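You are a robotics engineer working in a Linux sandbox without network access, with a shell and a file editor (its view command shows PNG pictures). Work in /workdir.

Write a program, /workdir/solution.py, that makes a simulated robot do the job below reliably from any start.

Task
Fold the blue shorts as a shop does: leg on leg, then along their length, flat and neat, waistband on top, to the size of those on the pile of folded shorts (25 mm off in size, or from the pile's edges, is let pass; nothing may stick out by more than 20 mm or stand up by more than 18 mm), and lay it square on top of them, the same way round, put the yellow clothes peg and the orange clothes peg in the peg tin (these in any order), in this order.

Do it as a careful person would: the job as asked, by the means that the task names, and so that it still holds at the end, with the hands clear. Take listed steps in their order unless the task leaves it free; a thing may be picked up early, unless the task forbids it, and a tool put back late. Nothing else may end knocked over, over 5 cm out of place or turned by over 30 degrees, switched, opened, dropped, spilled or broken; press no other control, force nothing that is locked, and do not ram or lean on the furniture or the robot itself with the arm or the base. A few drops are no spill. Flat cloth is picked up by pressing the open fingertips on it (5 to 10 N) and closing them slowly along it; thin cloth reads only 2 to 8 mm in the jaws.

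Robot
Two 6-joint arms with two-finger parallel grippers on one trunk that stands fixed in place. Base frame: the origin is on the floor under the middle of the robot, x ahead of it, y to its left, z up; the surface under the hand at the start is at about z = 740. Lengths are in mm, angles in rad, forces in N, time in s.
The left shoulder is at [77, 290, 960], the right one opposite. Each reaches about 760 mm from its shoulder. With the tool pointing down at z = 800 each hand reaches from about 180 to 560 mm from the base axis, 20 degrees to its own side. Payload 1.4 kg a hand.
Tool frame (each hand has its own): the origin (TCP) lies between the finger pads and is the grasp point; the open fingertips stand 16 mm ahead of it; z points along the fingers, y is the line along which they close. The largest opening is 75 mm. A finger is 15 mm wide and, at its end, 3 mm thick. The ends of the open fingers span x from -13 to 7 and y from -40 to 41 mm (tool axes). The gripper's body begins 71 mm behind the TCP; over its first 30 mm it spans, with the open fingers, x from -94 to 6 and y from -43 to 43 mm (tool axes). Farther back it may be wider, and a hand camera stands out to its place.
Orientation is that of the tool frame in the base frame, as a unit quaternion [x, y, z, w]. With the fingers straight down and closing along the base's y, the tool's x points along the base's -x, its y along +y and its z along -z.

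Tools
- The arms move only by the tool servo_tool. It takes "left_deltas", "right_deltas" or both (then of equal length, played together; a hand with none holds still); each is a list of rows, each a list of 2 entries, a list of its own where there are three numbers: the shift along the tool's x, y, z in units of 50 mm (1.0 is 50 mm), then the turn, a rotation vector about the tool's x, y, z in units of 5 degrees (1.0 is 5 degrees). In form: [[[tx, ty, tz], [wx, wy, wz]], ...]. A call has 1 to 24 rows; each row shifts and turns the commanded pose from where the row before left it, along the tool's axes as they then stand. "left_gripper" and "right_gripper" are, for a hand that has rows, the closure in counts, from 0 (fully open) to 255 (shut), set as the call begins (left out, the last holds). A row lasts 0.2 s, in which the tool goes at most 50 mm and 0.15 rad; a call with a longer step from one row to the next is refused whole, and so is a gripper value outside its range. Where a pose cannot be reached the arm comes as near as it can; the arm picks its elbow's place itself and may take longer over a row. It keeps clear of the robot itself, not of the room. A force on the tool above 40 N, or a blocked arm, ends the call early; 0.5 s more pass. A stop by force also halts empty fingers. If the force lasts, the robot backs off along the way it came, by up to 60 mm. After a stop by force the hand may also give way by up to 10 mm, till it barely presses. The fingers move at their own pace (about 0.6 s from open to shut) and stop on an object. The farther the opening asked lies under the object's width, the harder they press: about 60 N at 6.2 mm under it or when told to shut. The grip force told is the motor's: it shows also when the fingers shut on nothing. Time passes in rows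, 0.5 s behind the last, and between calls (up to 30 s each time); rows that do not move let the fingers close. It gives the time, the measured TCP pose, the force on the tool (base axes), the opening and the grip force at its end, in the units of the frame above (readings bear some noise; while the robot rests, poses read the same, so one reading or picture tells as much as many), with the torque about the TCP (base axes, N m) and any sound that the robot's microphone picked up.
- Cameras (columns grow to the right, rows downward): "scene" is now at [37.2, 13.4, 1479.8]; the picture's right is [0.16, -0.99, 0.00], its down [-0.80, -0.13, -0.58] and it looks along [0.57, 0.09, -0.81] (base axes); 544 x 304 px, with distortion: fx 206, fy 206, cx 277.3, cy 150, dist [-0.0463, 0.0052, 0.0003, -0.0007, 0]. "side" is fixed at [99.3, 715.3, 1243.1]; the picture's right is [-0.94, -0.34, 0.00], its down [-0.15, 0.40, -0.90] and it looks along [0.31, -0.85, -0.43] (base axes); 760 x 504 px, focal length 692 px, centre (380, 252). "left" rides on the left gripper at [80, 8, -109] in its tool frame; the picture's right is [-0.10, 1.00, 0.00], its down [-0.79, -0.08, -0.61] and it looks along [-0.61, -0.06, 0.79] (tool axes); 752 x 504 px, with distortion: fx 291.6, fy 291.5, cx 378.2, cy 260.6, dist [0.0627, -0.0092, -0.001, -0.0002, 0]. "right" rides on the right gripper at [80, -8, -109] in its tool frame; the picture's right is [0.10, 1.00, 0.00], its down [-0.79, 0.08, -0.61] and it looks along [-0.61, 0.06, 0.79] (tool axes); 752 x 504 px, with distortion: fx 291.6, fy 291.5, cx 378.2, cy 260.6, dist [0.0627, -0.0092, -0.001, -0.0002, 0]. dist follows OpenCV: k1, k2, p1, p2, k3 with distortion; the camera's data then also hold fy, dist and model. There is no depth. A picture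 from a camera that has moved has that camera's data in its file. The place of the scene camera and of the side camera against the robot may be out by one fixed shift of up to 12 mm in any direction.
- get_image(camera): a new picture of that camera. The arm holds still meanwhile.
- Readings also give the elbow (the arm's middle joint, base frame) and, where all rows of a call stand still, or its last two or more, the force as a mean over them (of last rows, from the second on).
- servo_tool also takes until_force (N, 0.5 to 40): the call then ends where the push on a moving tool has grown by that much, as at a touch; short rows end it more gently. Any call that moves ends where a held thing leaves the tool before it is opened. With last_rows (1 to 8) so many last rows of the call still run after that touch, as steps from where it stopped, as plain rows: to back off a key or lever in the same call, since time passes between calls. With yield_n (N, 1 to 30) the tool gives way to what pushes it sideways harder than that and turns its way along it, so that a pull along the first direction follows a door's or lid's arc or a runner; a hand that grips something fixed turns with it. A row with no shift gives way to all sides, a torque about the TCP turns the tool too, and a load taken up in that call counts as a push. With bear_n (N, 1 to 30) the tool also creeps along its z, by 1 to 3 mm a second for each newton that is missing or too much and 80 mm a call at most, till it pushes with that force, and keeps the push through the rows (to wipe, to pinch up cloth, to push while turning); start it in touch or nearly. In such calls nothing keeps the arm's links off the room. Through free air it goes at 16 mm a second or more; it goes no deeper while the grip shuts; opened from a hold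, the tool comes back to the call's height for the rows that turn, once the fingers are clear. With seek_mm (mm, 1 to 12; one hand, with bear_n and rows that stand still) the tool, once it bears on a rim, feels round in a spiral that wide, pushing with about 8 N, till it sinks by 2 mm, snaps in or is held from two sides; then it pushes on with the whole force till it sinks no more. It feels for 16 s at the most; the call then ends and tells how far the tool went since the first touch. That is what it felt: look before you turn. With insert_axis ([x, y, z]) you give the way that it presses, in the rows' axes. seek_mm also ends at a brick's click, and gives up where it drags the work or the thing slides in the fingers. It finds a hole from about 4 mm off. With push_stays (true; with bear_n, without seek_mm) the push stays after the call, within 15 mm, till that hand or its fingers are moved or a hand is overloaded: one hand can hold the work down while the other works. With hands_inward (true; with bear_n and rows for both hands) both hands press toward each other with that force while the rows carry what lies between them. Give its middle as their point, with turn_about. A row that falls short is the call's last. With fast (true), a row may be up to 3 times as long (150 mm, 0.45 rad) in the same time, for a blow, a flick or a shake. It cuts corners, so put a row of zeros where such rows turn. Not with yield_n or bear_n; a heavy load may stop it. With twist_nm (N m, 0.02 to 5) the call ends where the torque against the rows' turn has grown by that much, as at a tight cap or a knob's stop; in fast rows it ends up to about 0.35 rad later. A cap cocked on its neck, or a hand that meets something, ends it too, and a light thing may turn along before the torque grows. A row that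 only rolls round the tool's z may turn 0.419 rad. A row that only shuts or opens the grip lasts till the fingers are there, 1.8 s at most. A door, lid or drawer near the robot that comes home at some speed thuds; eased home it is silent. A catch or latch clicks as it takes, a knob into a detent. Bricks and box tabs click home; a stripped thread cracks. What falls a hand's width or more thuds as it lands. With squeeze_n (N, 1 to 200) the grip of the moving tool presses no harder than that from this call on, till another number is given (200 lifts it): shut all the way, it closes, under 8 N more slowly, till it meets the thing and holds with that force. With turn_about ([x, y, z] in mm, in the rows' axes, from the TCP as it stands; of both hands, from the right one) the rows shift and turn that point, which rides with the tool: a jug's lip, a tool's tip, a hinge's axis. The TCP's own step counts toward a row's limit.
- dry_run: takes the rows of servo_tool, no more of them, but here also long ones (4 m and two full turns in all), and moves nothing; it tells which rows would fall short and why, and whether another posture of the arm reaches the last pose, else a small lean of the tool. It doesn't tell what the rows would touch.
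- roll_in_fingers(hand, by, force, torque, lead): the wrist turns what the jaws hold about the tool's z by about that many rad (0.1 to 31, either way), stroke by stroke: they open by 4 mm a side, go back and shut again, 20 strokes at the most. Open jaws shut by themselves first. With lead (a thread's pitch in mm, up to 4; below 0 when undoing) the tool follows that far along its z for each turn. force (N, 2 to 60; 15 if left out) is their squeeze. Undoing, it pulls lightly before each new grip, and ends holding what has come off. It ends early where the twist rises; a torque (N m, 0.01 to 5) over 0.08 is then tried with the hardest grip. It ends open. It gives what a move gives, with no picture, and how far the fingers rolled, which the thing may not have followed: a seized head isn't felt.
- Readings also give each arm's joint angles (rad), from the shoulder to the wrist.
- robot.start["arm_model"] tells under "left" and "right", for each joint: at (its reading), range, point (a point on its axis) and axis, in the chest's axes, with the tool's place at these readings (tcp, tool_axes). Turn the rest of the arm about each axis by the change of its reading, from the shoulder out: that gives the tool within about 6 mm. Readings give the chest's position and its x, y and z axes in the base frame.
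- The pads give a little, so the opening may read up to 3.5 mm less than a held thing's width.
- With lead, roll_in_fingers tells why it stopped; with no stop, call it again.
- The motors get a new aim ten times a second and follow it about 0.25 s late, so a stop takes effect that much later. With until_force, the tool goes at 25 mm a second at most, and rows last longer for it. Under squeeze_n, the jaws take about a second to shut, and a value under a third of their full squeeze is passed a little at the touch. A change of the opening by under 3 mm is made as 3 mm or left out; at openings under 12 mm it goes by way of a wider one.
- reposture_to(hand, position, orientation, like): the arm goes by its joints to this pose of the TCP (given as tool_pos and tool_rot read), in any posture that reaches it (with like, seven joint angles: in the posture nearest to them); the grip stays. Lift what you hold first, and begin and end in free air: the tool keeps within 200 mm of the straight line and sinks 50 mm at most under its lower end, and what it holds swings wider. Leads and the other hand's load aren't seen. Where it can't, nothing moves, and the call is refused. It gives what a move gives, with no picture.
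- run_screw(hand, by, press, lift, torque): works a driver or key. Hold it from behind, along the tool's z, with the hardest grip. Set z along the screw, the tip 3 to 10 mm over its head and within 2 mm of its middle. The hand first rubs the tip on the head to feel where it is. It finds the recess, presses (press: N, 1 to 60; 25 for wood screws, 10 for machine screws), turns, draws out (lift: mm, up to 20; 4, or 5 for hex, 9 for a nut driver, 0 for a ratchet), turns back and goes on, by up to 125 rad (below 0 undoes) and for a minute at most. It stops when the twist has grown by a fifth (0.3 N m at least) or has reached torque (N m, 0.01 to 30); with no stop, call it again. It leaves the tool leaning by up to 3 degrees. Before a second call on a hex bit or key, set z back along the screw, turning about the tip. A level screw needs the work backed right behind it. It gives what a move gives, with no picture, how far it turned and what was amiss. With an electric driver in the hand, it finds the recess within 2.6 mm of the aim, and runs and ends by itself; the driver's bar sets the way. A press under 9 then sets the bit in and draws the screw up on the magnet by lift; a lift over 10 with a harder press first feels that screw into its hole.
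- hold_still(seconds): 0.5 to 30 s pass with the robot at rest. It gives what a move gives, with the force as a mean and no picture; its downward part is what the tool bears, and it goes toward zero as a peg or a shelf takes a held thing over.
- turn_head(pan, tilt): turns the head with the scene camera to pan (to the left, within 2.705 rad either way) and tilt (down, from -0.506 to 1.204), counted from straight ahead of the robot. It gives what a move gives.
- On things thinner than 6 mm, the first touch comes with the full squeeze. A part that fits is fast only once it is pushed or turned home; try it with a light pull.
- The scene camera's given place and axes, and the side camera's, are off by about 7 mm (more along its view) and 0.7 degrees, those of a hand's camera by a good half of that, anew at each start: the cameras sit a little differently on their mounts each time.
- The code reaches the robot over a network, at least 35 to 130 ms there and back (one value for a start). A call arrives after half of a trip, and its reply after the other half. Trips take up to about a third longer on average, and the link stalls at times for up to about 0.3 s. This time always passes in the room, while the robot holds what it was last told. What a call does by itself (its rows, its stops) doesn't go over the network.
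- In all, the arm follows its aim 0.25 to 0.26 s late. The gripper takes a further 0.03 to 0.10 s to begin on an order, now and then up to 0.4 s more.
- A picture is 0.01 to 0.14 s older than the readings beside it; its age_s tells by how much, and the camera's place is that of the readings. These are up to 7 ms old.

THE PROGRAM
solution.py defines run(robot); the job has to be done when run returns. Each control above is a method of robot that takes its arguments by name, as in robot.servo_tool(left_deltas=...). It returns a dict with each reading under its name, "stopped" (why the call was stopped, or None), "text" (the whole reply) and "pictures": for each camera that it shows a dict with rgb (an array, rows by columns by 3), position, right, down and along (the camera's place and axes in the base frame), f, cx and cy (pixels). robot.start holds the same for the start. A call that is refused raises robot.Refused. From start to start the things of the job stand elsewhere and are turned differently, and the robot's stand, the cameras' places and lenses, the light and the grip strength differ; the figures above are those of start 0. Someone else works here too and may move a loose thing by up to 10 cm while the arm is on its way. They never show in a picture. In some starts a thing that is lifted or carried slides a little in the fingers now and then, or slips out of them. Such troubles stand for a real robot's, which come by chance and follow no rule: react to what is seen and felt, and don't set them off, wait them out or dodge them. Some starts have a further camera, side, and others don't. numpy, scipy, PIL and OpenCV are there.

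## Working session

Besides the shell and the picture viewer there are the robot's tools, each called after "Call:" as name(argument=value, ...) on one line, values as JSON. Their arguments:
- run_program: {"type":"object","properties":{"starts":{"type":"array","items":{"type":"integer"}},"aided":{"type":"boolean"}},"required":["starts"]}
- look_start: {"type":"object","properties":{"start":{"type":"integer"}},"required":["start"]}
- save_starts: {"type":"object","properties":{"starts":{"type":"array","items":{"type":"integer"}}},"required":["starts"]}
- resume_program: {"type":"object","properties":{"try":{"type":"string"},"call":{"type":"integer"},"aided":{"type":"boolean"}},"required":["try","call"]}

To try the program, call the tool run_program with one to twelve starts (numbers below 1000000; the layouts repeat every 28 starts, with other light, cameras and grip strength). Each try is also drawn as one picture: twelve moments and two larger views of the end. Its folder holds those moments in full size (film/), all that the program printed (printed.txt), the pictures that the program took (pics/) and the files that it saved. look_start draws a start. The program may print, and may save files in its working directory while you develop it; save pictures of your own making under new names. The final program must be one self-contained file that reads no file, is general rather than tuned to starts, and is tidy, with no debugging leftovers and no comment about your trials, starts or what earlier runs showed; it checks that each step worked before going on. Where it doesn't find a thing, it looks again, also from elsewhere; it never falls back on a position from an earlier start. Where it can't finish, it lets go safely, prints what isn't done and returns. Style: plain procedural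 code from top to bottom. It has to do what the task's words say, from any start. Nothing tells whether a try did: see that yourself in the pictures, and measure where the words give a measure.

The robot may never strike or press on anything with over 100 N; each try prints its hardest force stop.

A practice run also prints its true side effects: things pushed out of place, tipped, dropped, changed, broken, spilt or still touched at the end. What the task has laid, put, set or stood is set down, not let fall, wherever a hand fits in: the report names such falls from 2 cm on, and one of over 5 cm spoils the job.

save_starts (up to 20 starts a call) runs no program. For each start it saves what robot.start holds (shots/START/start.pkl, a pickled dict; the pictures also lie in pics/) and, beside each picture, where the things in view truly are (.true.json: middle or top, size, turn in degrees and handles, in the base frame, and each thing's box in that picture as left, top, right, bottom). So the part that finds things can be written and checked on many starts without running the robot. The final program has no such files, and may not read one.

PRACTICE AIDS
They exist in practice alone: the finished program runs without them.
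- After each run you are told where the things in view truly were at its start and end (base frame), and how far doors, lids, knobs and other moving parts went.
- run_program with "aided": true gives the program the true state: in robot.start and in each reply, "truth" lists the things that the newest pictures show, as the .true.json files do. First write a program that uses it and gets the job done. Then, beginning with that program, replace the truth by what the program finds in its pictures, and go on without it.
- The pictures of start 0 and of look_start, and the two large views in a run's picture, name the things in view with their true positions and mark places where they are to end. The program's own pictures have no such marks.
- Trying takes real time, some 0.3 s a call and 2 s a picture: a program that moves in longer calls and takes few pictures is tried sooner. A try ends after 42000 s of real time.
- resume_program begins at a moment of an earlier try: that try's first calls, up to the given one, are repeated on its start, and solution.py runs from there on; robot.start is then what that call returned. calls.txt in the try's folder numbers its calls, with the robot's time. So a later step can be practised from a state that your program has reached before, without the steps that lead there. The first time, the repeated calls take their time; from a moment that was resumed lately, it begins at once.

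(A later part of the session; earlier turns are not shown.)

```bash
cd /workdir/dev; wc -l sol.py devtail.py e12.py; cat sol.py
```

```text
  820 sol.py
   54 devtail.py
   53 e12.py
  927 total
"""Fold the blue shorts, lay them on the pile, then put both clothes pegs in the tin.

Lengths are in mm and angles in degrees. A hand's pose is (fingertip point, rotation matrix).
A flat thing's frame is (x, y, heading); within it u runs away from the robot and v to the left.
"""
import cv2
import numpy as np
from scipy.optimize import least_squares
from scipy.spatial.transform import Rotation, Slerp

LEFT, RIGHT = HANDS = ('left', 'right')
TIP = np.array([0, 0, 14.0])
ARM_BASE = {LEFT: np.array([60, 300, 960.0]), RIGHT: np.array([60, -300, 960.0])}
JOINT_LOW = np.array([-1.536, 0.035, -1.536, 0.035, -2.059])
JOINT_HIGH = np.array([2.059, 3.054, 1.536, 3.107, 2.059])
HEAD_VIEWS = ((0.3, 1.05), (-0.25, 1.1), (0.6, 0.95))
TABLE_AREA = (120, 1000, -700, 800)

TABLE_Z, CLOTH_Z, HALVED_Z, PILE_EDGE_Z, PILE_Z, RIM_Z, PLATFORM_Z = 740, 744, 748, 766, 772, 790, 860
TIN_RADIUS, PEG_LENGTH = 52, 76
# Outlines: the shorts from the middle of the hem line, the pile from its near left corner.
LEG = [(187, 0), (172, 14), (150, 20), (0, 36), (0, 316), (170, 299), (190, 286), (260, 275),
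       (300, 264), (340, 248), (380, 230), (435, 200), (484, 195), (477, 0)]
FLAT_SHORTS = LEG + [(u, -v) for u, v in LEG[-2:0:-1]]
LEG_ON_LEG = [(u, -v) for u, v in LEG]
PILE = [(1, -5), (120, 0), (273, 2), (269, -60), (272, -188), (235, -192), (201, -212), (199, -280),
        (178, -303), (60, -294), (25, -286), (-1, -272)]
PILE_LENGTH = 278
# Swings that lay the hanging shorts out: (u from the farthest hold, height over the pile), 0.2 s apart.
LOW_SWING = ((-120, 313), (-60, 313), (0, 313), (0, 248), (0, 188), (-15, 153), (-35, 128))
LONG_SWING = ((-56, 361), (-129, 337), (-258, 356), (-165, 352), (-53, 359), (-5, 238), (-11, 104), (-45, 72))

state = {}


class Failed(Exception):
    """A step could not be done."""


# ---------------------------------------------------------------- geometry

def turn(axis, angle):
    return Rotation.from_euler(axis, angle, degrees=True).as_matrix()


def downward(heading, tilt=0):
    """Fingers down, leaning by tilt toward heading; the camera is on the opposite side."""
    return turn('z', heading) @ turn('y', 180 - tilt)


def point(frame, u, v, z):
    return np.array([frame[0], frame[1], z]) + turn('z', frame[2]) @ [u, v, 0]


def within(frame, points):
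    """The (u, v) of base-frame points."""
    return (np.asarray(points)[..., :2] - frame[:2]) @ turn('z', frame[2])[:2, :2]


def reachable(hand, pose, stretch=495):
    """Whether the arm takes this pose, off its joint limits and with the wrist within stretch."""
    tip, rot = pose
    wrist = tip - 180.3 * rot[:, 2] - 44.1 * rot[:, 0] - ARM_BASE[hand]
    out = np.array([*wrist[:2], 0]) / np.hypot(*wrist[:2])
    pitch = (np.arctan2(rot[:, 2] @ out, rot[2, 2]) + np.pi / 2) % (2 * np.pi) - np.pi / 2
    r, z = wrist @ out - 20 - 74 * np.sin(pitch), wrist[2] - 74 * np.cos(pitch)
    if not 20 < np.hypot(r, z) <= stretch:
        return False
    upper, lower = 264, 252.2
    bend = np.arccos((r * r + z * z - upper ** 2 - lower ** 2) / (2 * upper * lower))
    shoulder = np.arctan2(r, z) - np.arctan2(lower * np.sin(bend), upper + lower * np.cos(bend))
    elbow = bend + np.arctan2(60, 245)
    swivel = np.arccos(np.clip(np.cross(out, rot[:, 2])[2], -1, 1))
    across = np.cos(pitch) * out - [0, 0, np.sin(pitch)]
    roll = np.arctan2(rot[:, 0] @ np.cross(rot[:, 2], across), rot[:, 0] @ across)
    joints = np.array([shoulder, elbow, pitch - shoulder - elbow, swivel, roll])
    return bool(((joints > JOINT_LOW + 0.05) & (joints < JOINT_HIGH - 0.05)).all())


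def leaning(hand, tip, heading):
    """The most upright rotation with this heading in which the hand reaches the point."""
    out = np.degrees(np.arctan2(*(tip - ARM_BASE[hand])[1::-1]))
    for lean in range(0, 65, 5):
        rot = turn('z', out) @ turn('y', -lean) @ turn('z', -out) @ downward(heading)
        if reachable(hand, (tip, rot), 490):
            break
    return rot


# ---------------------------------------------------------------- moving

def read(hand):
    """The hand's pose as its motors tell it."""
    rot = Rotation.from_quat(state['reading'][hand + '_tool_rot']).as_matrix()
    return np.array(state['reading'][hand + '_tool_pos']) + rot @ TIP, rot


def as_true(hand, pose):
    offset, skew = state['hand error'][hand]
    return pose[0] + offset, pose[1] @ skew


def as_read(hand, pose):
    offset, skew = state['hand error'][hand]
    return pose[0] - offset, pose[1] @ skew.T


def fingertips(hand):
    return as_true(hand, read(hand))[0]


def opening(hand):
    return state['reading'][hand + '_grip_width']


def apart(a, b):
    """Distance and angle (rad) between two poses."""
    shift = max(np.linalg.norm(b[0] - a[0]), np.linalg.norm(b[0] - a[0] - (b[1] - a[1]) @ TIP))
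    return shift, Rotation.from_matrix(a[1].T @ b[1]).magnitude()


def rows_along(start, poses):
    rows = []
    for (p, r), (q, s) in zip([start] + poses, poses):
        shift = r.T @ (q - s @ TIP - p + r @ TIP)
        spin = Rotation.from_matrix(r.T @ s).as_rotvec(degrees=True)
        rows.append([(shift / 50).tolist(), (spin / 5).tolist()])
    return rows


def follow(paths, step=30, grip=None, **options):
    """Lead each hand through its poses in rows of at most step mm. False if the robot stopped."""
    aim = state['aim']
    fast = step > 50
    step_angle = min(0.44, step * 0.003) if fast else 0.145
    poses = {hand: [aim[hand]] for hand in paths}
    for goals in zip(*paths.values()):
        goals = [as_read(hand, goal) for hand, goal in zip(paths, goals)]
        gaps = [apart(poses[hand][-1], goal) for hand, goal in zip(paths, goals)]
        count = int(max(max(d / step, a / step_angle) for d, a in gaps)) + 1
        for hand, (q, s) in zip(paths, goals):
            p, r = poses[hand][-1]
            rotations = Slerp([0, count], Rotation.from_matrix([r, s]))
            poses[hand] += [(p + (q - p) * k / count, rotations(k).as_matrix()) for k in range(1, count + 1)]
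    if fast:
        options['fast'] = True
    for first in range(1, max(map(len, poses.values())), 24):
        for hand in paths:
            part = poses[hand][first:first + 24]
            options[hand + '_deltas'] = rows_along(aim[hand], part)
            if grip is not None:
                options[hand + '_gripper'] = int(round(255 * (1 - min(grip, 75) / 75)))
        reply = state['reading'] = state['robot'].servo_tool(**options)
        for hand in paths:
            aim[hand] = poses[hand][first:first + 24][-1]
            distance, angle = apart(aim[hand], read(hand))
            if reply['stopped'] or 'out of reach' in reply['text'] and (distance > 30 or angle > 0.1):
                aim[hand] = read(hand)
        if reply['stopped']:
            print('Stopped:', reply['stopped'])
            return False
    return True


def go(goals, step=30, **options):
    return follow({hand: [pose] for hand, pose in goals.items()}, step, **options)


def shift(hands, by, step=20, **options):
    aims = {hand: as_true(hand, state['aim'][hand]) for hand in hands}
    return go({hand: (p + by, r) for hand, (p, r) in aims.items()}, step, **options)


def set_fingers(hands, width, **options):
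    shift(hands, 0, grip=width, **options)


def settle(hand, goal, tries=1):
    """The soft arm rests off its aim: move the aim until the fingertips are at the goal."""
    for _ in range(tries):
        error = goal - fingertips(hand)
        if np.linalg.norm(error) > 2.5:
            shift([hand], np.clip(error, -25, 25), 8)


def stand_aside(hands=HANDS):
    """Take the hands out of the scene camera's view of the table."""
    aside = {LEFT: (np.array([300, 480, 950.0]), downward(45)),
             RIGHT: (np.array([220, -520, 1000.0]), downward(20, 10))}
    state['hand error'].update({hand: (np.zeros(3), np.eye(3)) for hand in hands})
    for _ in range(2):
        go({hand: aside[hand] for hand in hands}, 100)
        astray = [hand for hand in hands if np.any(np.array(apart(aside[hand], read(hand))) > (40, 0.15))]
        if not astray:
            return
        state['aim'].update({hand: read(hand) for hand in astray})


def press(poses, width, depth):
    """Set the open fingertips on the cloth and aim depth below it, which presses with about 10 N."""
    follow({hand: [(p + [0, 0, 40], r), (p + [0, 0, 10], r)] for hand, (p, r) in poses.items()}, grip=width)
    go({hand: (p + (p - fingertips(hand)) * [1, 1, 0] - [0, 0, depth], r) for hand, (p, r) in poses.items()}, 15)


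def pinch(hands):
    """Close slowly along the cloth, then hold it firmly."""
    set_fingers(hands, 0, squeeze_n=5)
    set_fingers(hands, 0, squeeze_n=200)


# ---------------------------------------------------------------- pictures

def corrected(picture, camera):
    """The picture with its camera's place corrected and its colours balanced on the robot's own grey."""
    axes = np.array([picture['right'], picture['down'], picture['along']])
    error = state['camera error'][camera]
    position = picture['position'] + (error if camera == 'scene' else error @ axes)
    rgb = picture['rgb'].astype(np.float32) + 1
    picture = dict(picture, rgb=rgb, position=position, axes=axes)
    grey = top_view(picture, PLATFORM_Z, (70, 150, -200, 200), 4.0)[0] if camera == 'scene' else rgb[400:480, 300:450]
    warmth, yellowness = tints(grey)
    rgb *= np.exp([-np.nanmedian(warmth), 0, np.nanmedian(yellowness) + 0.03])
    table = coloured(rgb, 'table') > 0
    rgb *= 100 / (np.median(rgb[..., 1][table]) if table.mean() > 0.03 else 105)
    return picture


def look(camera):
    return corrected(state['robot'].get_image(camera=camera)['pictures'][camera], camera)


def pixel(picture, points):
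    x, y, depth = np.moveaxis((points - picture['position']) @ picture['axes'].T, -1, 0)
    x, y = x / np.maximum(depth, 1), y / np.maximum(depth, 1)
    k1, k2, p1, p2, k3 = picture.get('dist', np.zeros(5))
    r2 = x * x + y * y
    gain = 1 + k1 * r2 + k2 * r2 ** 2 + k3 * r2 ** 3
    column = picture['f'] * (x * gain + 2 * p1 * x * y + p2 * (r2 + 2 * x * x)) + picture['cx']
    row = picture.get('fy', picture['f']) * (y * gain + 2 * p2 * x * y + p1 * (r2 + 2 * y * y)) + picture['cy']
    return np.where(((r2 < 3.2) & (depth > 1))[..., None], np.stack([column, row], -1), -9)


def top_view(picture, z, area, step, frame=(0, 0, 0)):
    """The colours (NaN where unseen) and the (u, v) of a grid on the level plane at z."""
    u, v = np.meshgrid(np.arange(area[0], area[1], step), np.arange(area[2], area[3], step), indexing='ij')
    points = np.dstack([u, v, 0 * u]) @ turn('z', frame[2]).T + [frame[0], frame[1], z]
    pixels = pixel(picture, points).astype(np.float32)
    return cv2.remap(picture['rgb'], pixels, None, cv2.INTER_LINEAR, borderValue=[np.nan] * 3), np.dstack([u, v])


def around(place, radius):
    return place[0] - radius, place[0] + radius, place[1] - radius, place[1] + radius


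def tints(rgb):
    return np.log(rgb[..., 0] / rgb[..., 1]), np.log(rgb[..., 1] / rgb[..., 2])


def coloured(rgb, colour):
    """Which pixels have the colour."""
    warmth, yellowness = tints(rgb)
    tests = {'blue': (warmth < -0.09) & (warmth + yellowness < -0.2),
             'red': (warmth > 0.32) & (yellowness < 0.2),
             'yellow': (warmth < 0.33) & (yellowness > 0.4),
             'orange': (warmth > 0.4) & (yellowness > 0.2),
             'tin': (abs(warmth - 0.04) < 0.06) & (abs(yellowness - 0.17) < 0.11) & (rgb[..., 1] > 60),
             'robot': (abs(warmth + 0.02) < 0.08) & (abs(yellowness + 0.03) < 0.09) & (rgb[..., 1] < 110),
             'table': (abs(warmth - 0.18) < 0.07) & (abs(yellowness - 0.13) < 0.1)}
    return (tests[colour] & (rgb.max(-1) > 20)).astype(np.uint8)


def patches(mask):
    """The mask's outer contours as (row, column) arrays, the largest first."""
    contours = cv2.findContours(mask, cv2.RETR_EXTERNAL, cv2.CHAIN_APPROX_NONE)[0]
    return [c[:, 0, ::-1] for c in sorted(contours, key=cv2.contourArea, reverse=True)]


# ---------------------------------------------------------------- finding things

def cloth_edge(picture, colour, z, area=TABLE_AREA, step=2.0):
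    """Points round the largest patch of the colour, and which of them are its real edge."""
    rgb, xy = top_view(picture, z, area, step)
    found = patches(cv2.morphologyEx(coloured(rgb, colour), cv2.MORPH_OPEN, np.ones((3, 3))))
    if not found:
        return np.zeros((0, 2)), np.zeros(0, bool)
    hidden = cv2.morphologyEx(coloured(rgb, 'robot') | np.isnan(rgb[..., 0]), cv2.MORPH_OPEN, np.ones((5, 5)))
    cells = tuple(found[0][::2].T)
    return xy[cells], cv2.dilate(hidden, np.ones((7, 7)))[cells] == 0


def off_outline(points, outline):
    corners = np.array(outline, float)
    sides = np.roll(corners, -1, 0) - corners
    offsets = points[:, None] - corners
    along = np.clip((offsets * sides).sum(-1) / (sides * sides).sum(-1), 0, 1)
    return np.linalg.norm(offsets - along[..., None] * sides, axis=-1).min(1)


def find_cloth(picture, colour, z, outline, free_scale=False):
    """Frame, scale and edge points of the cloth with this outline, or None."""
    edge, real = cloth_edge(picture, colour, z)
    if real.sum() < 120:
        return None

    def gaps(q):
        return off_outline(within(q, edge[real]) / (q[3] / 500 if free_scale else 1), outline)

    q = np.array([*(edge.min(0) + edge.max(0) - np.min(outline, 0) - np.max(outline, 0)) / 2, 0, 500])
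    for tolerance in (20, 4):
        q = least_squares(gaps, q, loss='cauchy', f_scale=tolerance, x_scale=[1, 1, 0.2, 1], max_nfev=40).x
    return (q[:3], q[3] / 500, edge) if (gaps(q) < 15).mean() > 0.6 and abs(q[3] - 500) < 40 else None


def find_flat_shorts(picture):
    return find_cloth(picture, 'blue', CLOTH_Z, FLAT_SHORTS, free_scale=True)


def find_halved_shorts(picture):
    return find_cloth(picture, 'blue', HALVED_Z, LEG_ON_LEG)


def find_pile(picture):
    return find_cloth(picture, 'red', PILE_EDGE_Z, PILE)


def find_peg(picture, colour, area=TABLE_AREA, step=2.0):
    """Frame of the bright, slim patch of the colour that is most like a peg, or None."""
    rgb, xy = top_view(picture, TABLE_Z + 9, area, step)
    mask = cv2.morphologyEx(coloured(rgb, colour), cv2.MORPH_CLOSE, np.ones((int(8 / step) | 1,) * 2))
    best, least = None, 2.5
    for patch in patches(mask)[:12]:
        points = xy[tuple(patch.T)].astype(np.float32)
        hull = cv2.convexHull(points)
        if cv2.contourArea(hull) < 500:
            continue
        moments = cv2.moments(hull)
        heading = np.degrees(np.arctan2(2 * moments['mu11'], moments['mu20'] - moments['mu02'])) / 2
        local = within(np.array([0, 0, heading]), points)
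        length, width = np.ptp(local, axis=0)
        middle = (local.min(0) + local.max(0)) / 2
        frame = np.array([*point((0, 0, heading), *middle, 0)[:2], heading])
        u, v = np.moveaxis(abs(within(frame, xy)), -1, 0)
< truncated lines 348-500 >
...-300, 790), downward(heading - 90, t)), 500)), 30)
    go({LEFT: (point(frame, 70, 170, 820), downward(heading))}, 100, grip=40)
    set_fingers([LEFT], 40)
    align_hand_camera(LEFT)

    # Locate the hand where it will let go, then where it will pinch.
    errors = []
    for v, rot in ((-295, downward(heading - 90, tilt)), (285, downward(heading + 90, tilt))):
        go({LEFT: (point(frame, 50, 0, 850), downward(heading))}, 100)
        if not locate_from({LEFT: (point(frame, 35, v, 805), rot)}, 'blue', CLOTH_Z, FLAT_SHORTS, frame, 40):
            raise Failed('the hand camera does not see the hem where it should be')
        errors.append(state['hand error'][LEFT])
    state['camera error']['scene'][:2] -= (errors[0][0] + errors[1][0])[:2] / 2

    # A low arc that bulges forward keeps the leg taut, so that it lands without pleats.
    u = pinch_hem(frame, downward(heading + 90, tilt))
    end = point(frame, u, -within(frame, fingertips(LEFT))[1] - 6, CLOTH_Z + 12)
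    state['hand error'][LEFT] = errors[0]
    start = as_true(LEFT, state['aim'][LEFT])[0]
    arc = []
    for s in np.linspace(0, 1, 25)[1:]:
        tip = start + (end - start) * s + turn('z', heading) @ [80 * np.sin(np.pi * s) ** 0.8, 0, 0]
        tip[2] = CLOTH_Z + np.interp(s, [0, 0.04, 0.1, 0.17, 0.25, 0.42, 0.93, 1], [0, 36, 59, 69, 69, 56, 51, 23])
        arc.append((tip, downward(heading + 90 - 180 * min(1, 2 * s) ** 0.8, tilt * abs(2 * s - 1))))
    follow({LEFT: arc}, 149)
    settle(LEFT, end, 2)
    set_fingers([LEFT], 30)
    shift([LEFT], np.array([0, 0, 50]))
    go({LEFT: (np.array([330, 200, 950.0]), downward(-40, 10))}, 100)
    stand_aside()


# ---------------------------------------------------------------- along the length, onto the pile

def holding(frame, u, z, pitch, right_tilt):
    """Both hands' poses on a line across the frame, the fingers pitched forward by pitch.

    The right hand is tilted only as far as its reach needs, to keep its camera over the cloth.
    The left turns with the pitch to point along its arm, which lets it reach farthest.
    """
    forward = turn('y', -pitch)
    rots = {LEFT: turn('z', -np.interp(pitch, [60, 90], [0, 12])) @ forward @ downward(-90, 33),
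            RIGHT: forward @ downward(85, right_tilt)}
    return {hand: (point(frame, u, state['grips'][hand], z), turn('z', frame[2]) @ rots[hand]) for hand in HANDS}


def carry(waypoints, step):
    return follow({hand: [(w[hand][0] + state['sag'][hand], w[hand][1]) for w in waypoints] for hand in HANDS}, step)


def over_pile(pile, u, z, pitch, right_tilt=-8):
    """Holding poses within reach: the left hand may pitch more and the right less, else u is cut short."""
    def reaches(hand, pose):
        return reachable(hand, as_read(hand, (pose[0] + state['sag'][hand], pose[1])), 506)

    for u in np.arange(u, u - 300, -4):
        lefts = [holding(pile, u, z, p, right_tilt)[LEFT] for p in np.arange(pitch, 91, 5)]
        left = next((pose for pose in lefts if reaches(LEFT, pose)), None)
        if left:
            rights = [holding(pile, u, z, p, right_tilt)[RIGHT] for p in np.arange(pitch, 25, -5)]
            return {LEFT: left, RIGHT: next((pose for pose in rights if reaches(RIGHT, pose)), rights[0])}
    raise Failed('the pile is out of reach')


def allow_for_sag(poses, axes):
    """Add what the hands miss the poses by to their later aims, sideways alike for both."""
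    misses = np.array([poses[hand][0] - fingertips(hand) for hand in HANDS])
    misses[:, 1] = misses[:, 1].mean()
    for hand, miss in zip(HANDS, misses):
        state['sag'][hand] = np.clip(state['sag'][hand] + miss * axes, -40, 40)


def pinch_across(poses, hands):
    """Gather both legs in each of the hands. The opening tells one leg from two."""
    press({hand: poses[hand] for hand in hands}, 75, 22)
    pinch(hands)
    for roll in (0, 4, -4):
        weak = [hand for hand in hands if opening(hand) < 5.5]
        if not weak:
            break
        set_fingers(weak, 75)
        if roll:
            press({hand: (poses[hand][0], poses[hand][1] @ turn('x', roll)) for hand in weak}, 75, 26)
        else:
            shift(weak, np.array([0, 0, -6]))
        pinch(weak)
    if min(map(opening, HANDS)) < 1:
        raise Failed('cannot pinch the shorts across')


def lift_halved_shorts(pile):
    """Lift them by their cross fold, so that waist and hem hang down side by side."""
    frame, _, edge = search(find_halved_shorts, 'the shorts lying leg on leg')
    outline = cv2.approxPolyDP(edge.astype(np.float32), 2, True)[:, 0]
    local = within(frame, edge)
    fold = np.median(local[(abs(local[:, 0] - 225) < 25) & (local[:, 1] > -100), 1])
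    frame = np.array([*point(frame, 0, fold, 0)[:2], frame[2]])
    state['grips'] = {LEFT: -24, RIGHT: -250}
    state['sag'] = {hand: np.zeros(3) for hand in HANDS}

    # Locate the empty hands over the pile, in the posture in which they will lay the shorts down.
    if not locate_from(over_pile(pile, 20, 890, 50, 0), 'red', PILE_EDGE_Z, PILE, pile, 75):
        print('The hand cameras did not both match the pile.')
    errors_at_pile = dict(state['hand error'])

    tilt = next((t for t in (15, 20, 25, 30)
                 if reachable(RIGHT, holding(frame, 203, 785, 0, t)[RIGHT], 500)), 35)
    if not locate_from(holding(frame, 200, 840, 0, tilt), 'blue', HALVED_Z, outline, np.zeros(3), 75):
        print('The hand cameras did not both match the shorts.')
    spots, weak = holding(frame, 190, HALVED_Z - 2, 0, tilt), HANDS
    for attempts_left in (2, 1, 0):
        pinch_across(spots, weak)
        left = within(frame, fingertips(LEFT))[1]
        state['grips'] = {LEFT: left, RIGHT: left - np.linalg.norm(fingertips(LEFT) - fingertips(RIGHT)) + 2}
        carry([holding(frame, 192, 800, 0, tilt), holding(frame, 196, 880, 12, tilt - 2)], 40)
        weak = [hand for hand in HANDS if opening(hand) < 4.3]
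        if not weak or not attempts_left:
            break
        carry([holding(frame, 190, 760, 0, tilt)], 30)
        set_fingers(weak, 75)
    carry([holding(frame, 200, 950, 25, tilt - 5), holding(frame - [0, 110, 0], 200, 1090, 45, tilt - 15)], 40)
    state['hand error'].update(errors_at_pile)
    state['grips'] = {hand: v + 7 for hand, v in state['grips'].items()}


def lay_out(pile):
    """Swing the hanging ends out over the pile's far edge, then draw the fold back to its near edge."""
    reach = within(pile, over_pile(pile, 220, 962, 85)[LEFT][0])[0]
    far, swing = (reach, LOW_SWING) if reach > 215 else (min(reach, 150), LONG_SWING)
    ready, *path = [over_pile(pile, far + u, PILE_Z + height, np.interp(height, [70, 200, 300], [70, 85, 90]))
                    for u, height in swing]
    carry([ready], 40)
    carry([ready] * 3, 40)
    allow_for_sag(ready, [0, 1, 1])
    carry([ready] * 5, 40)
    carry(path, 149)
    near = over_pile(pile, 22, PILE_Z + 30, 50)
    carry([over_pile(pile, min(far - 50, 85), PILE_Z + 60, 55), near], 20)
    allow_for_sag(near, [1, 1, 1])


def blue_over_pile(pile):
    """Where the scene camera sees blue at the packet's height, and that grid's u and v."""
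    rgb, uv = top_view(look('scene'), PILE_Z + 16, (-80, 420, -420, 120), 2.0, pile)
    return cv2.morphologyEx(coloured(rgb, 'blue'), cv2.MORPH_OPEN, np.ones((3, 3))) > 0, uv[:, 0, 0], uv[0, :, 1]


def measure_waistband(blue, u, v):
    """The u of its edge (median and least) and the v of its left and right ends."""
    band = (u > 235) & (u < 260)
    left = np.median(np.where(blue, v, -420).max(1)[band])
    right = np.median(np.where(blue, v, 120).min(1)[band])
    edge = np.where(blue, u[:, None], -80).max(0)[abs(v - np.clip(left, -60, 60) + 95) < 70]
    return np.median(edge), edge.min(), left, right


def fold_onto_pile():
    pile = search(find_pile, 'the pile of folded shorts')[0]
    lift_halved_shorts(pile)
    seen = find_pile(look('scene'))
    if seen is not None and np.linalg.norm(seen[0][:2] - pile[:2]) > 15:
        pile = seen[0]
    for attempts_left in (2, 1, 0):
        if min(map(opening, HANDS)) < 1:
            raise Failed('the shorts slipped out of the fingers')
        lay_out(pile)
        waist, shortest, left, right = measure_waistband(*blue_over_pile(pile))
        print(f'Laid out: waistband at {waist:.0f} (least {shortest:.0f}), from {left:.0f} to {right:.0f}.')
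        if (waist > 265 and shortest > 250) or not attempts_left:
            break
        state['sag'] = {hand: sag * [0, 1, 0] for hand, sag in state['sag'].items()}
        carry([over_pile(pile, 40, 900, 70), over_pile(pile, 40, 1080, 85)], 35)
    down = over_pile(pile, 12, PILE_Z + 11, 48, 5)
    carry([down], 12)
    for _ in range(2):
        allow_for_sag(down, [1, 1, 1])
        carry([down], 12)
    set_fingers(HANDS, 22)
    shift(HANDS, turn('z', pile[2]) @ [-45, 0, 55], 15)
    shift(HANDS, np.array([-30, 0, 90]), 45)
    stand_aside()
    waist, shortest, left, right = measure_waistband(*blue_over_pile(pile))
    print(f'On the pile: waistband at {waist:.0f} (least {shortest:.0f}), from {left:.0f} to {right:.0f}.')
    return max(abs(waist - PILE_LENGTH), PILE_LENGTH - shortest, abs(left)) < 25


# ---------------------------------------------------------------- the pegs

def peg_pose(peg, z):
    """Fingers across the peg, leaning back near the platform and forward near the pile."""
    heading = (peg[2] + 90) % 180 - 90
    if peg[0] < 235:
        heading = np.clip(heading, -35, 35)
    options = [(np.array([*point((*peg[:2], h), -4, 0, 0)[:2], z]), downward(h, tilt))
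               for tilt in (12 if peg[0] > 320 else -6, 25) for h in (heading, heading - np.copysign(180, heading))]
    return next((pose for pose in options if reachable(RIGHT, (pose[0] * [1, 1, 0] + [0, 0, 800], pose[1]))), options[0])


def holds_peg():
    return 10 < opening(RIGHT) < 30 and state['reading']['right_gripper_force'] > 5


def peg_view(peg, z):
    """As for the grip, but far enough ahead for the hand camera to see past the platform."""
    tip, rot = peg_pose(peg, z)
    return np.maximum(tip, [255, -np.inf, 0]), rot


def pick_up_peg(colour, peg):
    """Gives the height of the fingertips at the grip, or None if the peg is not in the hand."""
    go({RIGHT: peg_view(peg, 880)}, 100, grip=45)
    for _ in range(4):
        go({RIGHT: peg_view(peg, 820)}, 100)
        seen = find_peg(look(RIGHT), colour, around(peg, 170), 1.0)
        if seen is None:
            return None
        peg, moved = seen, np.linalg.norm(seen[:2] - peg[:2])
        if moved < 35:
            break
    go({RIGHT: peg_view(peg, 780)})
    seen = find_peg(look(RIGHT), colour, around(peg, 100), 1.0)
    if seen is None or np.linalg.norm(seen[:2] - peg[:2]) > 20:
        return None
    settle(RIGHT, peg_pose(seen, 772)[0], 3)
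    shift([RIGHT], np.array([0, 0, -36]), 8)
    set_fingers([RIGHT], 0, squeeze_n=25)
    z = fingertips(RIGHT)[2]
    return z if holds_peg() and shift([RIGHT], np.array([0, 0, 42])) and holds_peg() else None


def held_peg_middle(picture, colour):
    """How far along x the held peg's middle lies from the fingertips, from the end that the camera sees."""
    tip = fingertips(RIGHT)
    rgb, uv = top_view(picture, tip[2] + 15, (-80, 20, -20, 20), 1.0, (*tip[:2], 0))
    along = uv[coloured(rgb, colour) > 0][:, 0]
    return np.clip(np.percentile(along, 1) + PEG_LENGTH / 2, -30, 30) if len(along) > 100 else 4


def lies_in_tin(picture, colour, tin):
    rgb, xy = top_view(picture, TABLE_Z + 14, around(tin, 50), 1.0)
    return coloured(rgb, colour)[np.linalg.norm(xy - tin, axis=-1) < 42].sum() > 250


def set_peg_down(z):
    """Lower the fingertips slowly to z, let go and rise."""
    settle(RIGHT, np.array([*fingertips(RIGHT)[:2], z + 25]))
    for _ in range(2):
        shift([RIGHT], np.array([0, 0, np.clip(z - fingertips(RIGHT)[2], -30, 0)]), 6)
    set_fingers([RIGHT], opening(RIGHT) + 9)
    shift([RIGHT], np.array([0, 0, 90]), 15)


def set_peg_in_tin(colour, tin, z, side):
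    """Carry the peg low, lift it over the rim and let go just above the tin's floor."""
    rot = downward(0, 8 if tin[0] > 320 else -6)
    here = fingertips(RIGHT)
    way = np.array([*(tin - here[:2]), 0])
    rise = here + way * max(0, 1 - 125 / np.linalg.norm(way))
    held = state['aim'][RIGHT][1]
    if not follow({RIGHT: [(rise, held), (np.array([*rise[:2], z + 80]), held), (np.array([*tin, z + 80]), rot)]}, 45):
        return False
    for _ in range(4):
        picture = look(RIGHT)
        seen = find_tin(picture, around(tin, 170), 1.0)
        if seen is None or not holds_peg():
            return False
        if np.linalg.norm(seen - tin) < 25:
            break
        tin = seen
        go({RIGHT: (np.array([*tin, z + 80]), rot)})
    settle(RIGHT, np.array([seen[0] - held_peg_middle(picture, colour), seen[1] + side, z + 60]), 3)
    set_peg_down(z + 17)
    return lies_in_tin(look(RIGHT), colour, seen)


def put_peg_away(colour, side):
    for _ in range(5):
        tin = search(find_tin, 'the peg tin')
        if lies_in_tin(look('scene'), colour, tin):
            return True
        peg = search(lambda picture: find_peg(picture, colour), f'the {colour} peg')
        z = pick_up_peg(colour, peg)
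        above = state['aim'][RIGHT]
        done = z is not None and set_peg_in_tin(colour, tin, z, side)
        if holds_peg():
            go({RIGHT: (above[0] + [0, 0, 40], above[1])})
            set_peg_down((z or TABLE_Z) + 5)
        shift([RIGHT], np.array([0, 0, max(890 - fingertips(RIGHT)[2], 0)]), 45)
        stand_aside([RIGHT])
        if done:
            return True
    return False


# ---------------------------------------------------------------- the job

def let_go():
    """Lower whatever is still held, open the fingers and take the hands away."""
    busy = [hand for hand in HANDS if 1 < opening(hand) < 25]
    if busy:
        shift(busy, np.array([0, 0, min(0, 800 - min(fingertips(hand)[2] for hand in busy))]), until_force=15)
    set_fingers(HANDS, 35)
    shift(HANDS, np.array([0, 0, 90]))
    stand_aside()


def fold_shorts():
    fold_leg_on_leg()
    return fold_onto_pile()


def run(robot):
    state.update({'robot': robot, 'reading': robot.start, 'head': None,
                  'camera error': {camera: np.zeros(3) for camera in ('scene', *HANDS)},
                  'hand error': {hand: (np.zeros(3), np.eye(3)) for hand in HANDS}})
    state['aim'] = {hand: read(hand) for hand in HANDS}
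    stand_aside()
    steps = (('the blue shorts folded square on the pile', fold_shorts),
             ('the yellow peg in the tin', lambda: put_peg_away('yellow', -11)),
             ('the orange peg in the tin', lambda: put_peg_away('orange', 11)))
    for name, step in steps:
        try:
            print('Done:' if step() else 'Not done:', name)
        except (Failed, robot.Refused) as reason:
            print(f'Not done: {name} ({reason})')
            let_go()
```

```bash
cd /workdir/dev; cat devtail.py; echo -------; cat e12.py; echo ------; cat m2.py; echo -----; cat summ.sh; echo ----; cat half.py
```

```text
# ---- development logging
import traceback,re
np.set_printoptions(precision=1,suppress=True,linewidth=200)
def print(*a):
    with open('log.txt','a') as f: f.write(' '.join(str(x) for x in a)+'\n')
def _st(tag,hands=HANDS):
    r=state['reading']
    print(tag,'t=%.0f'%r['time_s'],*[f"| {h[0]} {fingertips(h).round().astype(int)} d={(read(h)[0]-state['aim'][h][0]).round().astype(int)} Fz={r[h+'_wrist_force'][2]:.0f} w={opening(h)}" for h in hands])
def _truth(name='blue shorts'):
    return next((t for t in state.get('truth') or [] if t['name']==name and 'centre' in t),None)
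def look(camera):
    r=state['robot'].get_image(camera=camera); state['truth']=r.get('truth')
    for t in r.get('truth') or []:
        if t['name']=='folded red shorts' and 'centre' in t: state['tpile']=np.array([*point((*t['centre'][:2],t['yaw']+90),-139,158,0)[:2],t['yaw']+90])
    return corrected(r['pictures'][camera],camera)
def _rep(tag,frame=None,full=False):
    t=_truth()
    if t is None: return
    c=np.array(t['own_corners']+[t['neck']]); f=state.get('tpile') if frame is None else frame
    if f is not None: print('   ',tag,'top',t['top_z'],np.c_[within(f,c),c[:,2]].round().astype(int).tolist())
    if f is not None and full:
        c=np.array(t['corners']+[t['centre']]); print('        box',np.c_[within(f,c),c[:,2]].round().astype(int).tolist(),t.get('lies_open'),{k:v for k,v in t.items() if k not in ('name','centre','corners','top_z','own_corners','neck','box','lies_open')})
def _wrap(name,after):
    f=globals()[name]
    def g(*a,**k):
        r=f(*a,**k); after(r,*a); return r
    globals()[name]=g
_wrap('locate_hand',lambda r,h,*a:print('  locate',h,a[0],r,state['hand error'][h][0].round(),Rotation.from_matrix(state['hand error'][h][1]).as_rotvec(degrees=True)))
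_wrap('align_hand_camera',lambda r,h:print('  mount',state['camera error'][h]))
_wrap('survey_flat_shorts',lambda r:(print('flat',r),_rep('true',np.zeros(3))))
_wrap('press',lambda r,p,*a:(_st('press',list(p)),[look(h) for h in p if PRESSPICS]))
_wrap('pinch',lambda r,h:_st('pinch',h))
_wrap('find_halved_shorts',lambda r,p:(print('halved',r and r[0],'scene err',state['camera error']['scene']),_rep('true',np.zeros(3))))
_wrap('find_pile',lambda r,p:print('pile',r and r[0],'true',state.get('tpile')))
_wrap('lift_halved_shorts',lambda r,p:(_st('hang'),print('  grips',np.array(list(state['grips'].values())))))
_wrap('allow_for_sag',lambda r,p,a:_st('sag'))
_wrap('blue_over_pile',lambda r,p:_rep('REP',full=True))
_wrap('held_peg_middle',lambda r,*a:print('  held middle %.0f'%r))
_wrap('pick_up_peg',lambda r,c,p:_st(f'pick {c} {p} {r}',[RIGHT]))
_wrap('set_peg_in_tin',lambda r,c,t,*a:print('  set',r,t,*[np.array((_truth(n) or {}).get('centre',[0])) for n in (c+' clothes peg','peg tin')]))
_follow=follow
def follow(*a,**k):
    t0=state['reading']['time_s']; r=_follow(*a,**k); x=state['reading']['text']
    if 'out of reach' in x: print('   !!',x[max(0,x.find('out of reach')-12):][:230].split('\n')[0],[np.round(apart(state['aim'][h],read(h)),2).tolist() for h in HANDS])
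    elif max(apart(state['aim'][h],read(h))[0] for h in a[0])>55: print('   ??',[np.round(apart(state['aim'][h],read(h)),2).tolist() for h in HANDS],[l[:160] for l in x.split('\n') if not re.match(r'(time_s|left_|right_|chest|head|left joints|right joints)',l)][:3])
    return r
_wrap('set_fingers',lambda r,h,w:_st('release',h) if w==22 else None)
_run=run
def run(robot):
    try: _run(robot); _st('end',[])
    except Exception: print(traceback.format_exc())
PRESSPICS=False
-------


# ---- experiment
VARIANT={272:0,211:1,283:2,313:3,245:0,377:1,382:2,346:3,256:0,296:1,286:2,354:3,325:0}
def variant():
    t=next((t for t in state['robot'].start.get('truth') or [] if t['name']=='yellow clothes peg' and 'centre' in t),None)
    return 0 if t is None else VARIANT.get(round(t['centre'][0]),0)
def pinch_hem(frame, rot):
    small=variant()==3
    for u in ((13,) if small else ())+(20, 25, 16, 31):
        press({LEFT: (point(frame, u, 290 if u==13 else 280, CLOTH_Z), rot @ turn('x', -2))}, 27 if u==13 else 40, 17)
        pinch([LEFT])
        if opening(LEFT) > 0.7:
            return u + 16 - 4*(u==13)
        set_fingers([LEFT], 40)
        shift([LEFT], np.array([0, 0, 45]), 45)
    raise Failed('cannot pinch the hem')
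def fold_leg_on_leg():
    frame = survey_flat_shorts()
    heading = frame[2]
    tilt = next((t for t in (0, 10, 15, 20, 25)
                 if reachable(LEFT, (point(frame, 45, -300, 790), downward(heading - 90, t)), 500)), 30)
    go({LEFT: (point(frame, 70, 170, 820), downward(heading))}, 100, grip=40)
    set_fingers([LEFT], 40)
    align_hand_camera(LEFT)
    errors = []
    for v, rot in ((-295, downward(heading - 90, tilt)), (285, downward(heading + 90, tilt))):
        go({LEFT: (point(frame, 50, 0, 850), downward(heading))}, 100)
        if not locate_from({LEFT: (point(frame, 35, v, 805), rot)}, 'blue', CLOTH_Z, FLAT_SHORTS, frame, 40):
            raise Failed('the hand camera does not see the hem where it should be')
        errors.append(state['hand error'][LEFT])
    state['camera error']['scene'][:2] -= (errors[0][0] + errors[1][0])[:2] / 2
    u = pinch_hem(frame, downward(heading + 90, tilt))
    end = point(frame, u, -within(frame, fingertips(LEFT))[1] - 6, CLOTH_Z + 12)
    state['hand error'][LEFT] = errors[0]
    start = as_true(LEFT, state['aim'][LEFT])[0]
    arc = []
    for s in np.linspace(0, 1, 25)[1:]:
        tip = start + (end - start) * s + turn('z', heading) @ [80 * np.sin(np.pi * s) ** 0.8, 0, 0]
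        tip[2] = CLOTH_Z + np.interp(s, [0, 0.04, 0.1, 0.17, 0.25, 0.42, 0.93, 1], [0, 36, 59, 69, 69, 56, 51, 23])
        arc.append((tip, downward(heading + 90 - 180 * min(1, 2 * s) ** 0.8, tilt * abs(2 * s - 1))))
    follow({LEFT: arc}, 149)
    V=variant(); print('EAR',V)
    t=_truth(); c=np.array(t['own_corners'])[:2,:2].mean(0); F=np.array([*c,0])
    if V==1: go({LEFT:(arc[-1][0]-[4,0,0],turn('y',-38)@arc[-1][1])}); end=end-[6,0,0]
    settle(LEFT, end, 2); _st('down',[LEFT]); look('left'); _rep('held',F)
    set_fingers([LEFT], 30)
    if V==1: shift([LEFT],np.array([-50,-8,8]),15)
    if V==2: shift([LEFT],np.array([0,0,12]),15); shift([LEFT],np.array([-70,-10,0]),15)
    _st('swept',[LEFT])
    shift([LEFT], np.array([0, 0, 50])); look('left'); _rep('ear',F)
    go({LEFT: (np.array([330, 200, 950.0]), downward(-40, 10))}, 100)
    stand_aside()
------
"""motion smoke test of sol.py with perception stubbed from the truth"""
import sys,os,numpy as np,cam,mock,clr
np.set_printoptions(precision=0,suppress=True,linewidth=200)
def go(i,path='/workdir/dev/sol.py'):
    S=mock.module(path); T=cam.truth(i); r=mock.Mock(i)
    c=np.array(T['blue shorts']['own_corners'])[:2,:2].mean(0); fl=np.array([max(c[0],215),c[1],0.])
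    p=T.get('folded red shorts') or {14:dict(centre=[610,-185],yaw=-88),16:dict(centre=[660,-275],yaw=-88),24:dict(centre=[630,-130],yaw=-88)}[i]; pile=np.array([*S.point((*p['centre'][:2],p['yaw']+90),-139,158,0)[:2],p['yaw']+90])
    peg={k:np.array([*T[k+' clothes peg']['centre'][:2],T[k+' clothes peg']['yaw']]) for k in ('yellow','orange')}
    tin=np.array(T['peg tin']['centre'][:2])
    ol=np.array(S.LEG_ON_LEG,float); e=np.vstack([np.linspace(a,b,30) for a,b in zip(ol,np.roll(ol,-1,0))])+fl[:2]
    S.look=lambda c:(r.get_image(camera=c),None)[1]
    S.find_flat_shorts=lambda p:(fl,1,None); S.find_halved_shorts=lambda p:(fl,1,e); S.find_pile=lambda p:(pile,1,None)
    S.find_peg=lambda p,c,*a:peg[c]; S.find_tin=lambda p,*a:tin; S.hem_in_view=lambda f:True
    S.align_hand_camera=lambda h:S.look(h); S.locate_hand=lambda h,*a:(S.look(h),True)[1]
    n=[0]
    def mp(p):
        n[0]+=1; return (260 if n[0]==1 else 285,270,0,-190)
    S.measure_waistband=mp; S.blue_over_pile=lambda p:(S.look('scene'),); S.held_peg_middle=lambda *a:4
    S.lies_in_tin=lambda *a:False if sys._getframe(1).f_code.co_name=='put_peg_away' else True
    pp=S.pick_up_peg
    def pick(*a):
        r.held=lambda h:20.; return pp(*a)
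    S.pick_up_peg=pick
    out=[]; S.print=lambda *a:out.append(' '.join(map(str,a)))
    S.state['tpile']=pile; S.run(r); [print(o) for o in out if 'Traceback' in o or os.environ.get('V')]
    print(i,'t',round(r.t),'calls',r.n,'pics',r.np,clr.clearance(r.trace,i),[o for o in out if 'Not' in o]); 
    for w in r.warn: print('     ',w)
    return r
if __name__=='__main__':
    for i in map(int,sys.argv[1:]): go(i)
-----
run=$1; shift; pat=$1; shift
for s in "$@"; do echo "== $s ($((s%28)))"; grep -E "$pat" /workdir/runs/${run}_start$s/log.txt | cut -c1-${W:-150} | sed 's/, /,/g; s/  */ /g'; done
----
"""half.py out run cols res starts: top views of the shorts after the first fold"""
import sys,re,glob,numpy as np,cv2,cam,top,sol as S
def halved(run,s):
    t=open(f'/workdir/runs/{run}_start{s}/log.txt').read()
    fr=np.array(re.search(r'^flat \[(.*?)\]',t,re.M).group(1).split(),float)
    fs=sorted(glob.glob(f'/workdir/runs/{run}_start{s}/pics/*.png')); fs=[f for f in fs if '/000_' not in f]
    k=next(i for i,f in enumerate(fs) if 'left' in f); k=next(i for i in range(k,len(fs)) if 'scene' in fs[i])
    return fr,fs[k],[f for f in fs[:k] if 'left' in f]
if __name__=='__main__':
    out,run,cols,res=sys.argv[1:5]; ims=[]
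    for s in sys.argv[5:]:
        fr,f,_=halved(run,s); p=cam.loadpic(f); p['axes']=np.array([p['right'],p['down'],p['along']]); p['rgb']=p['rgb'].astype(np.float32)
        im=S.top_view(p,748,(-50,520,-370,50),float(res),fr)[0][::-1,::-1]; im=np.nan_to_num(im); g=np.median(im[...,1])
        im=((im/g-1)*1.8*120+120).clip(0,255).astype(np.uint8).copy(); cv2.putText(im,s,(4,16),0,0.6,(255,255,0),2); ims.append(im)
    top.tile(out,ims,int(cols))
```

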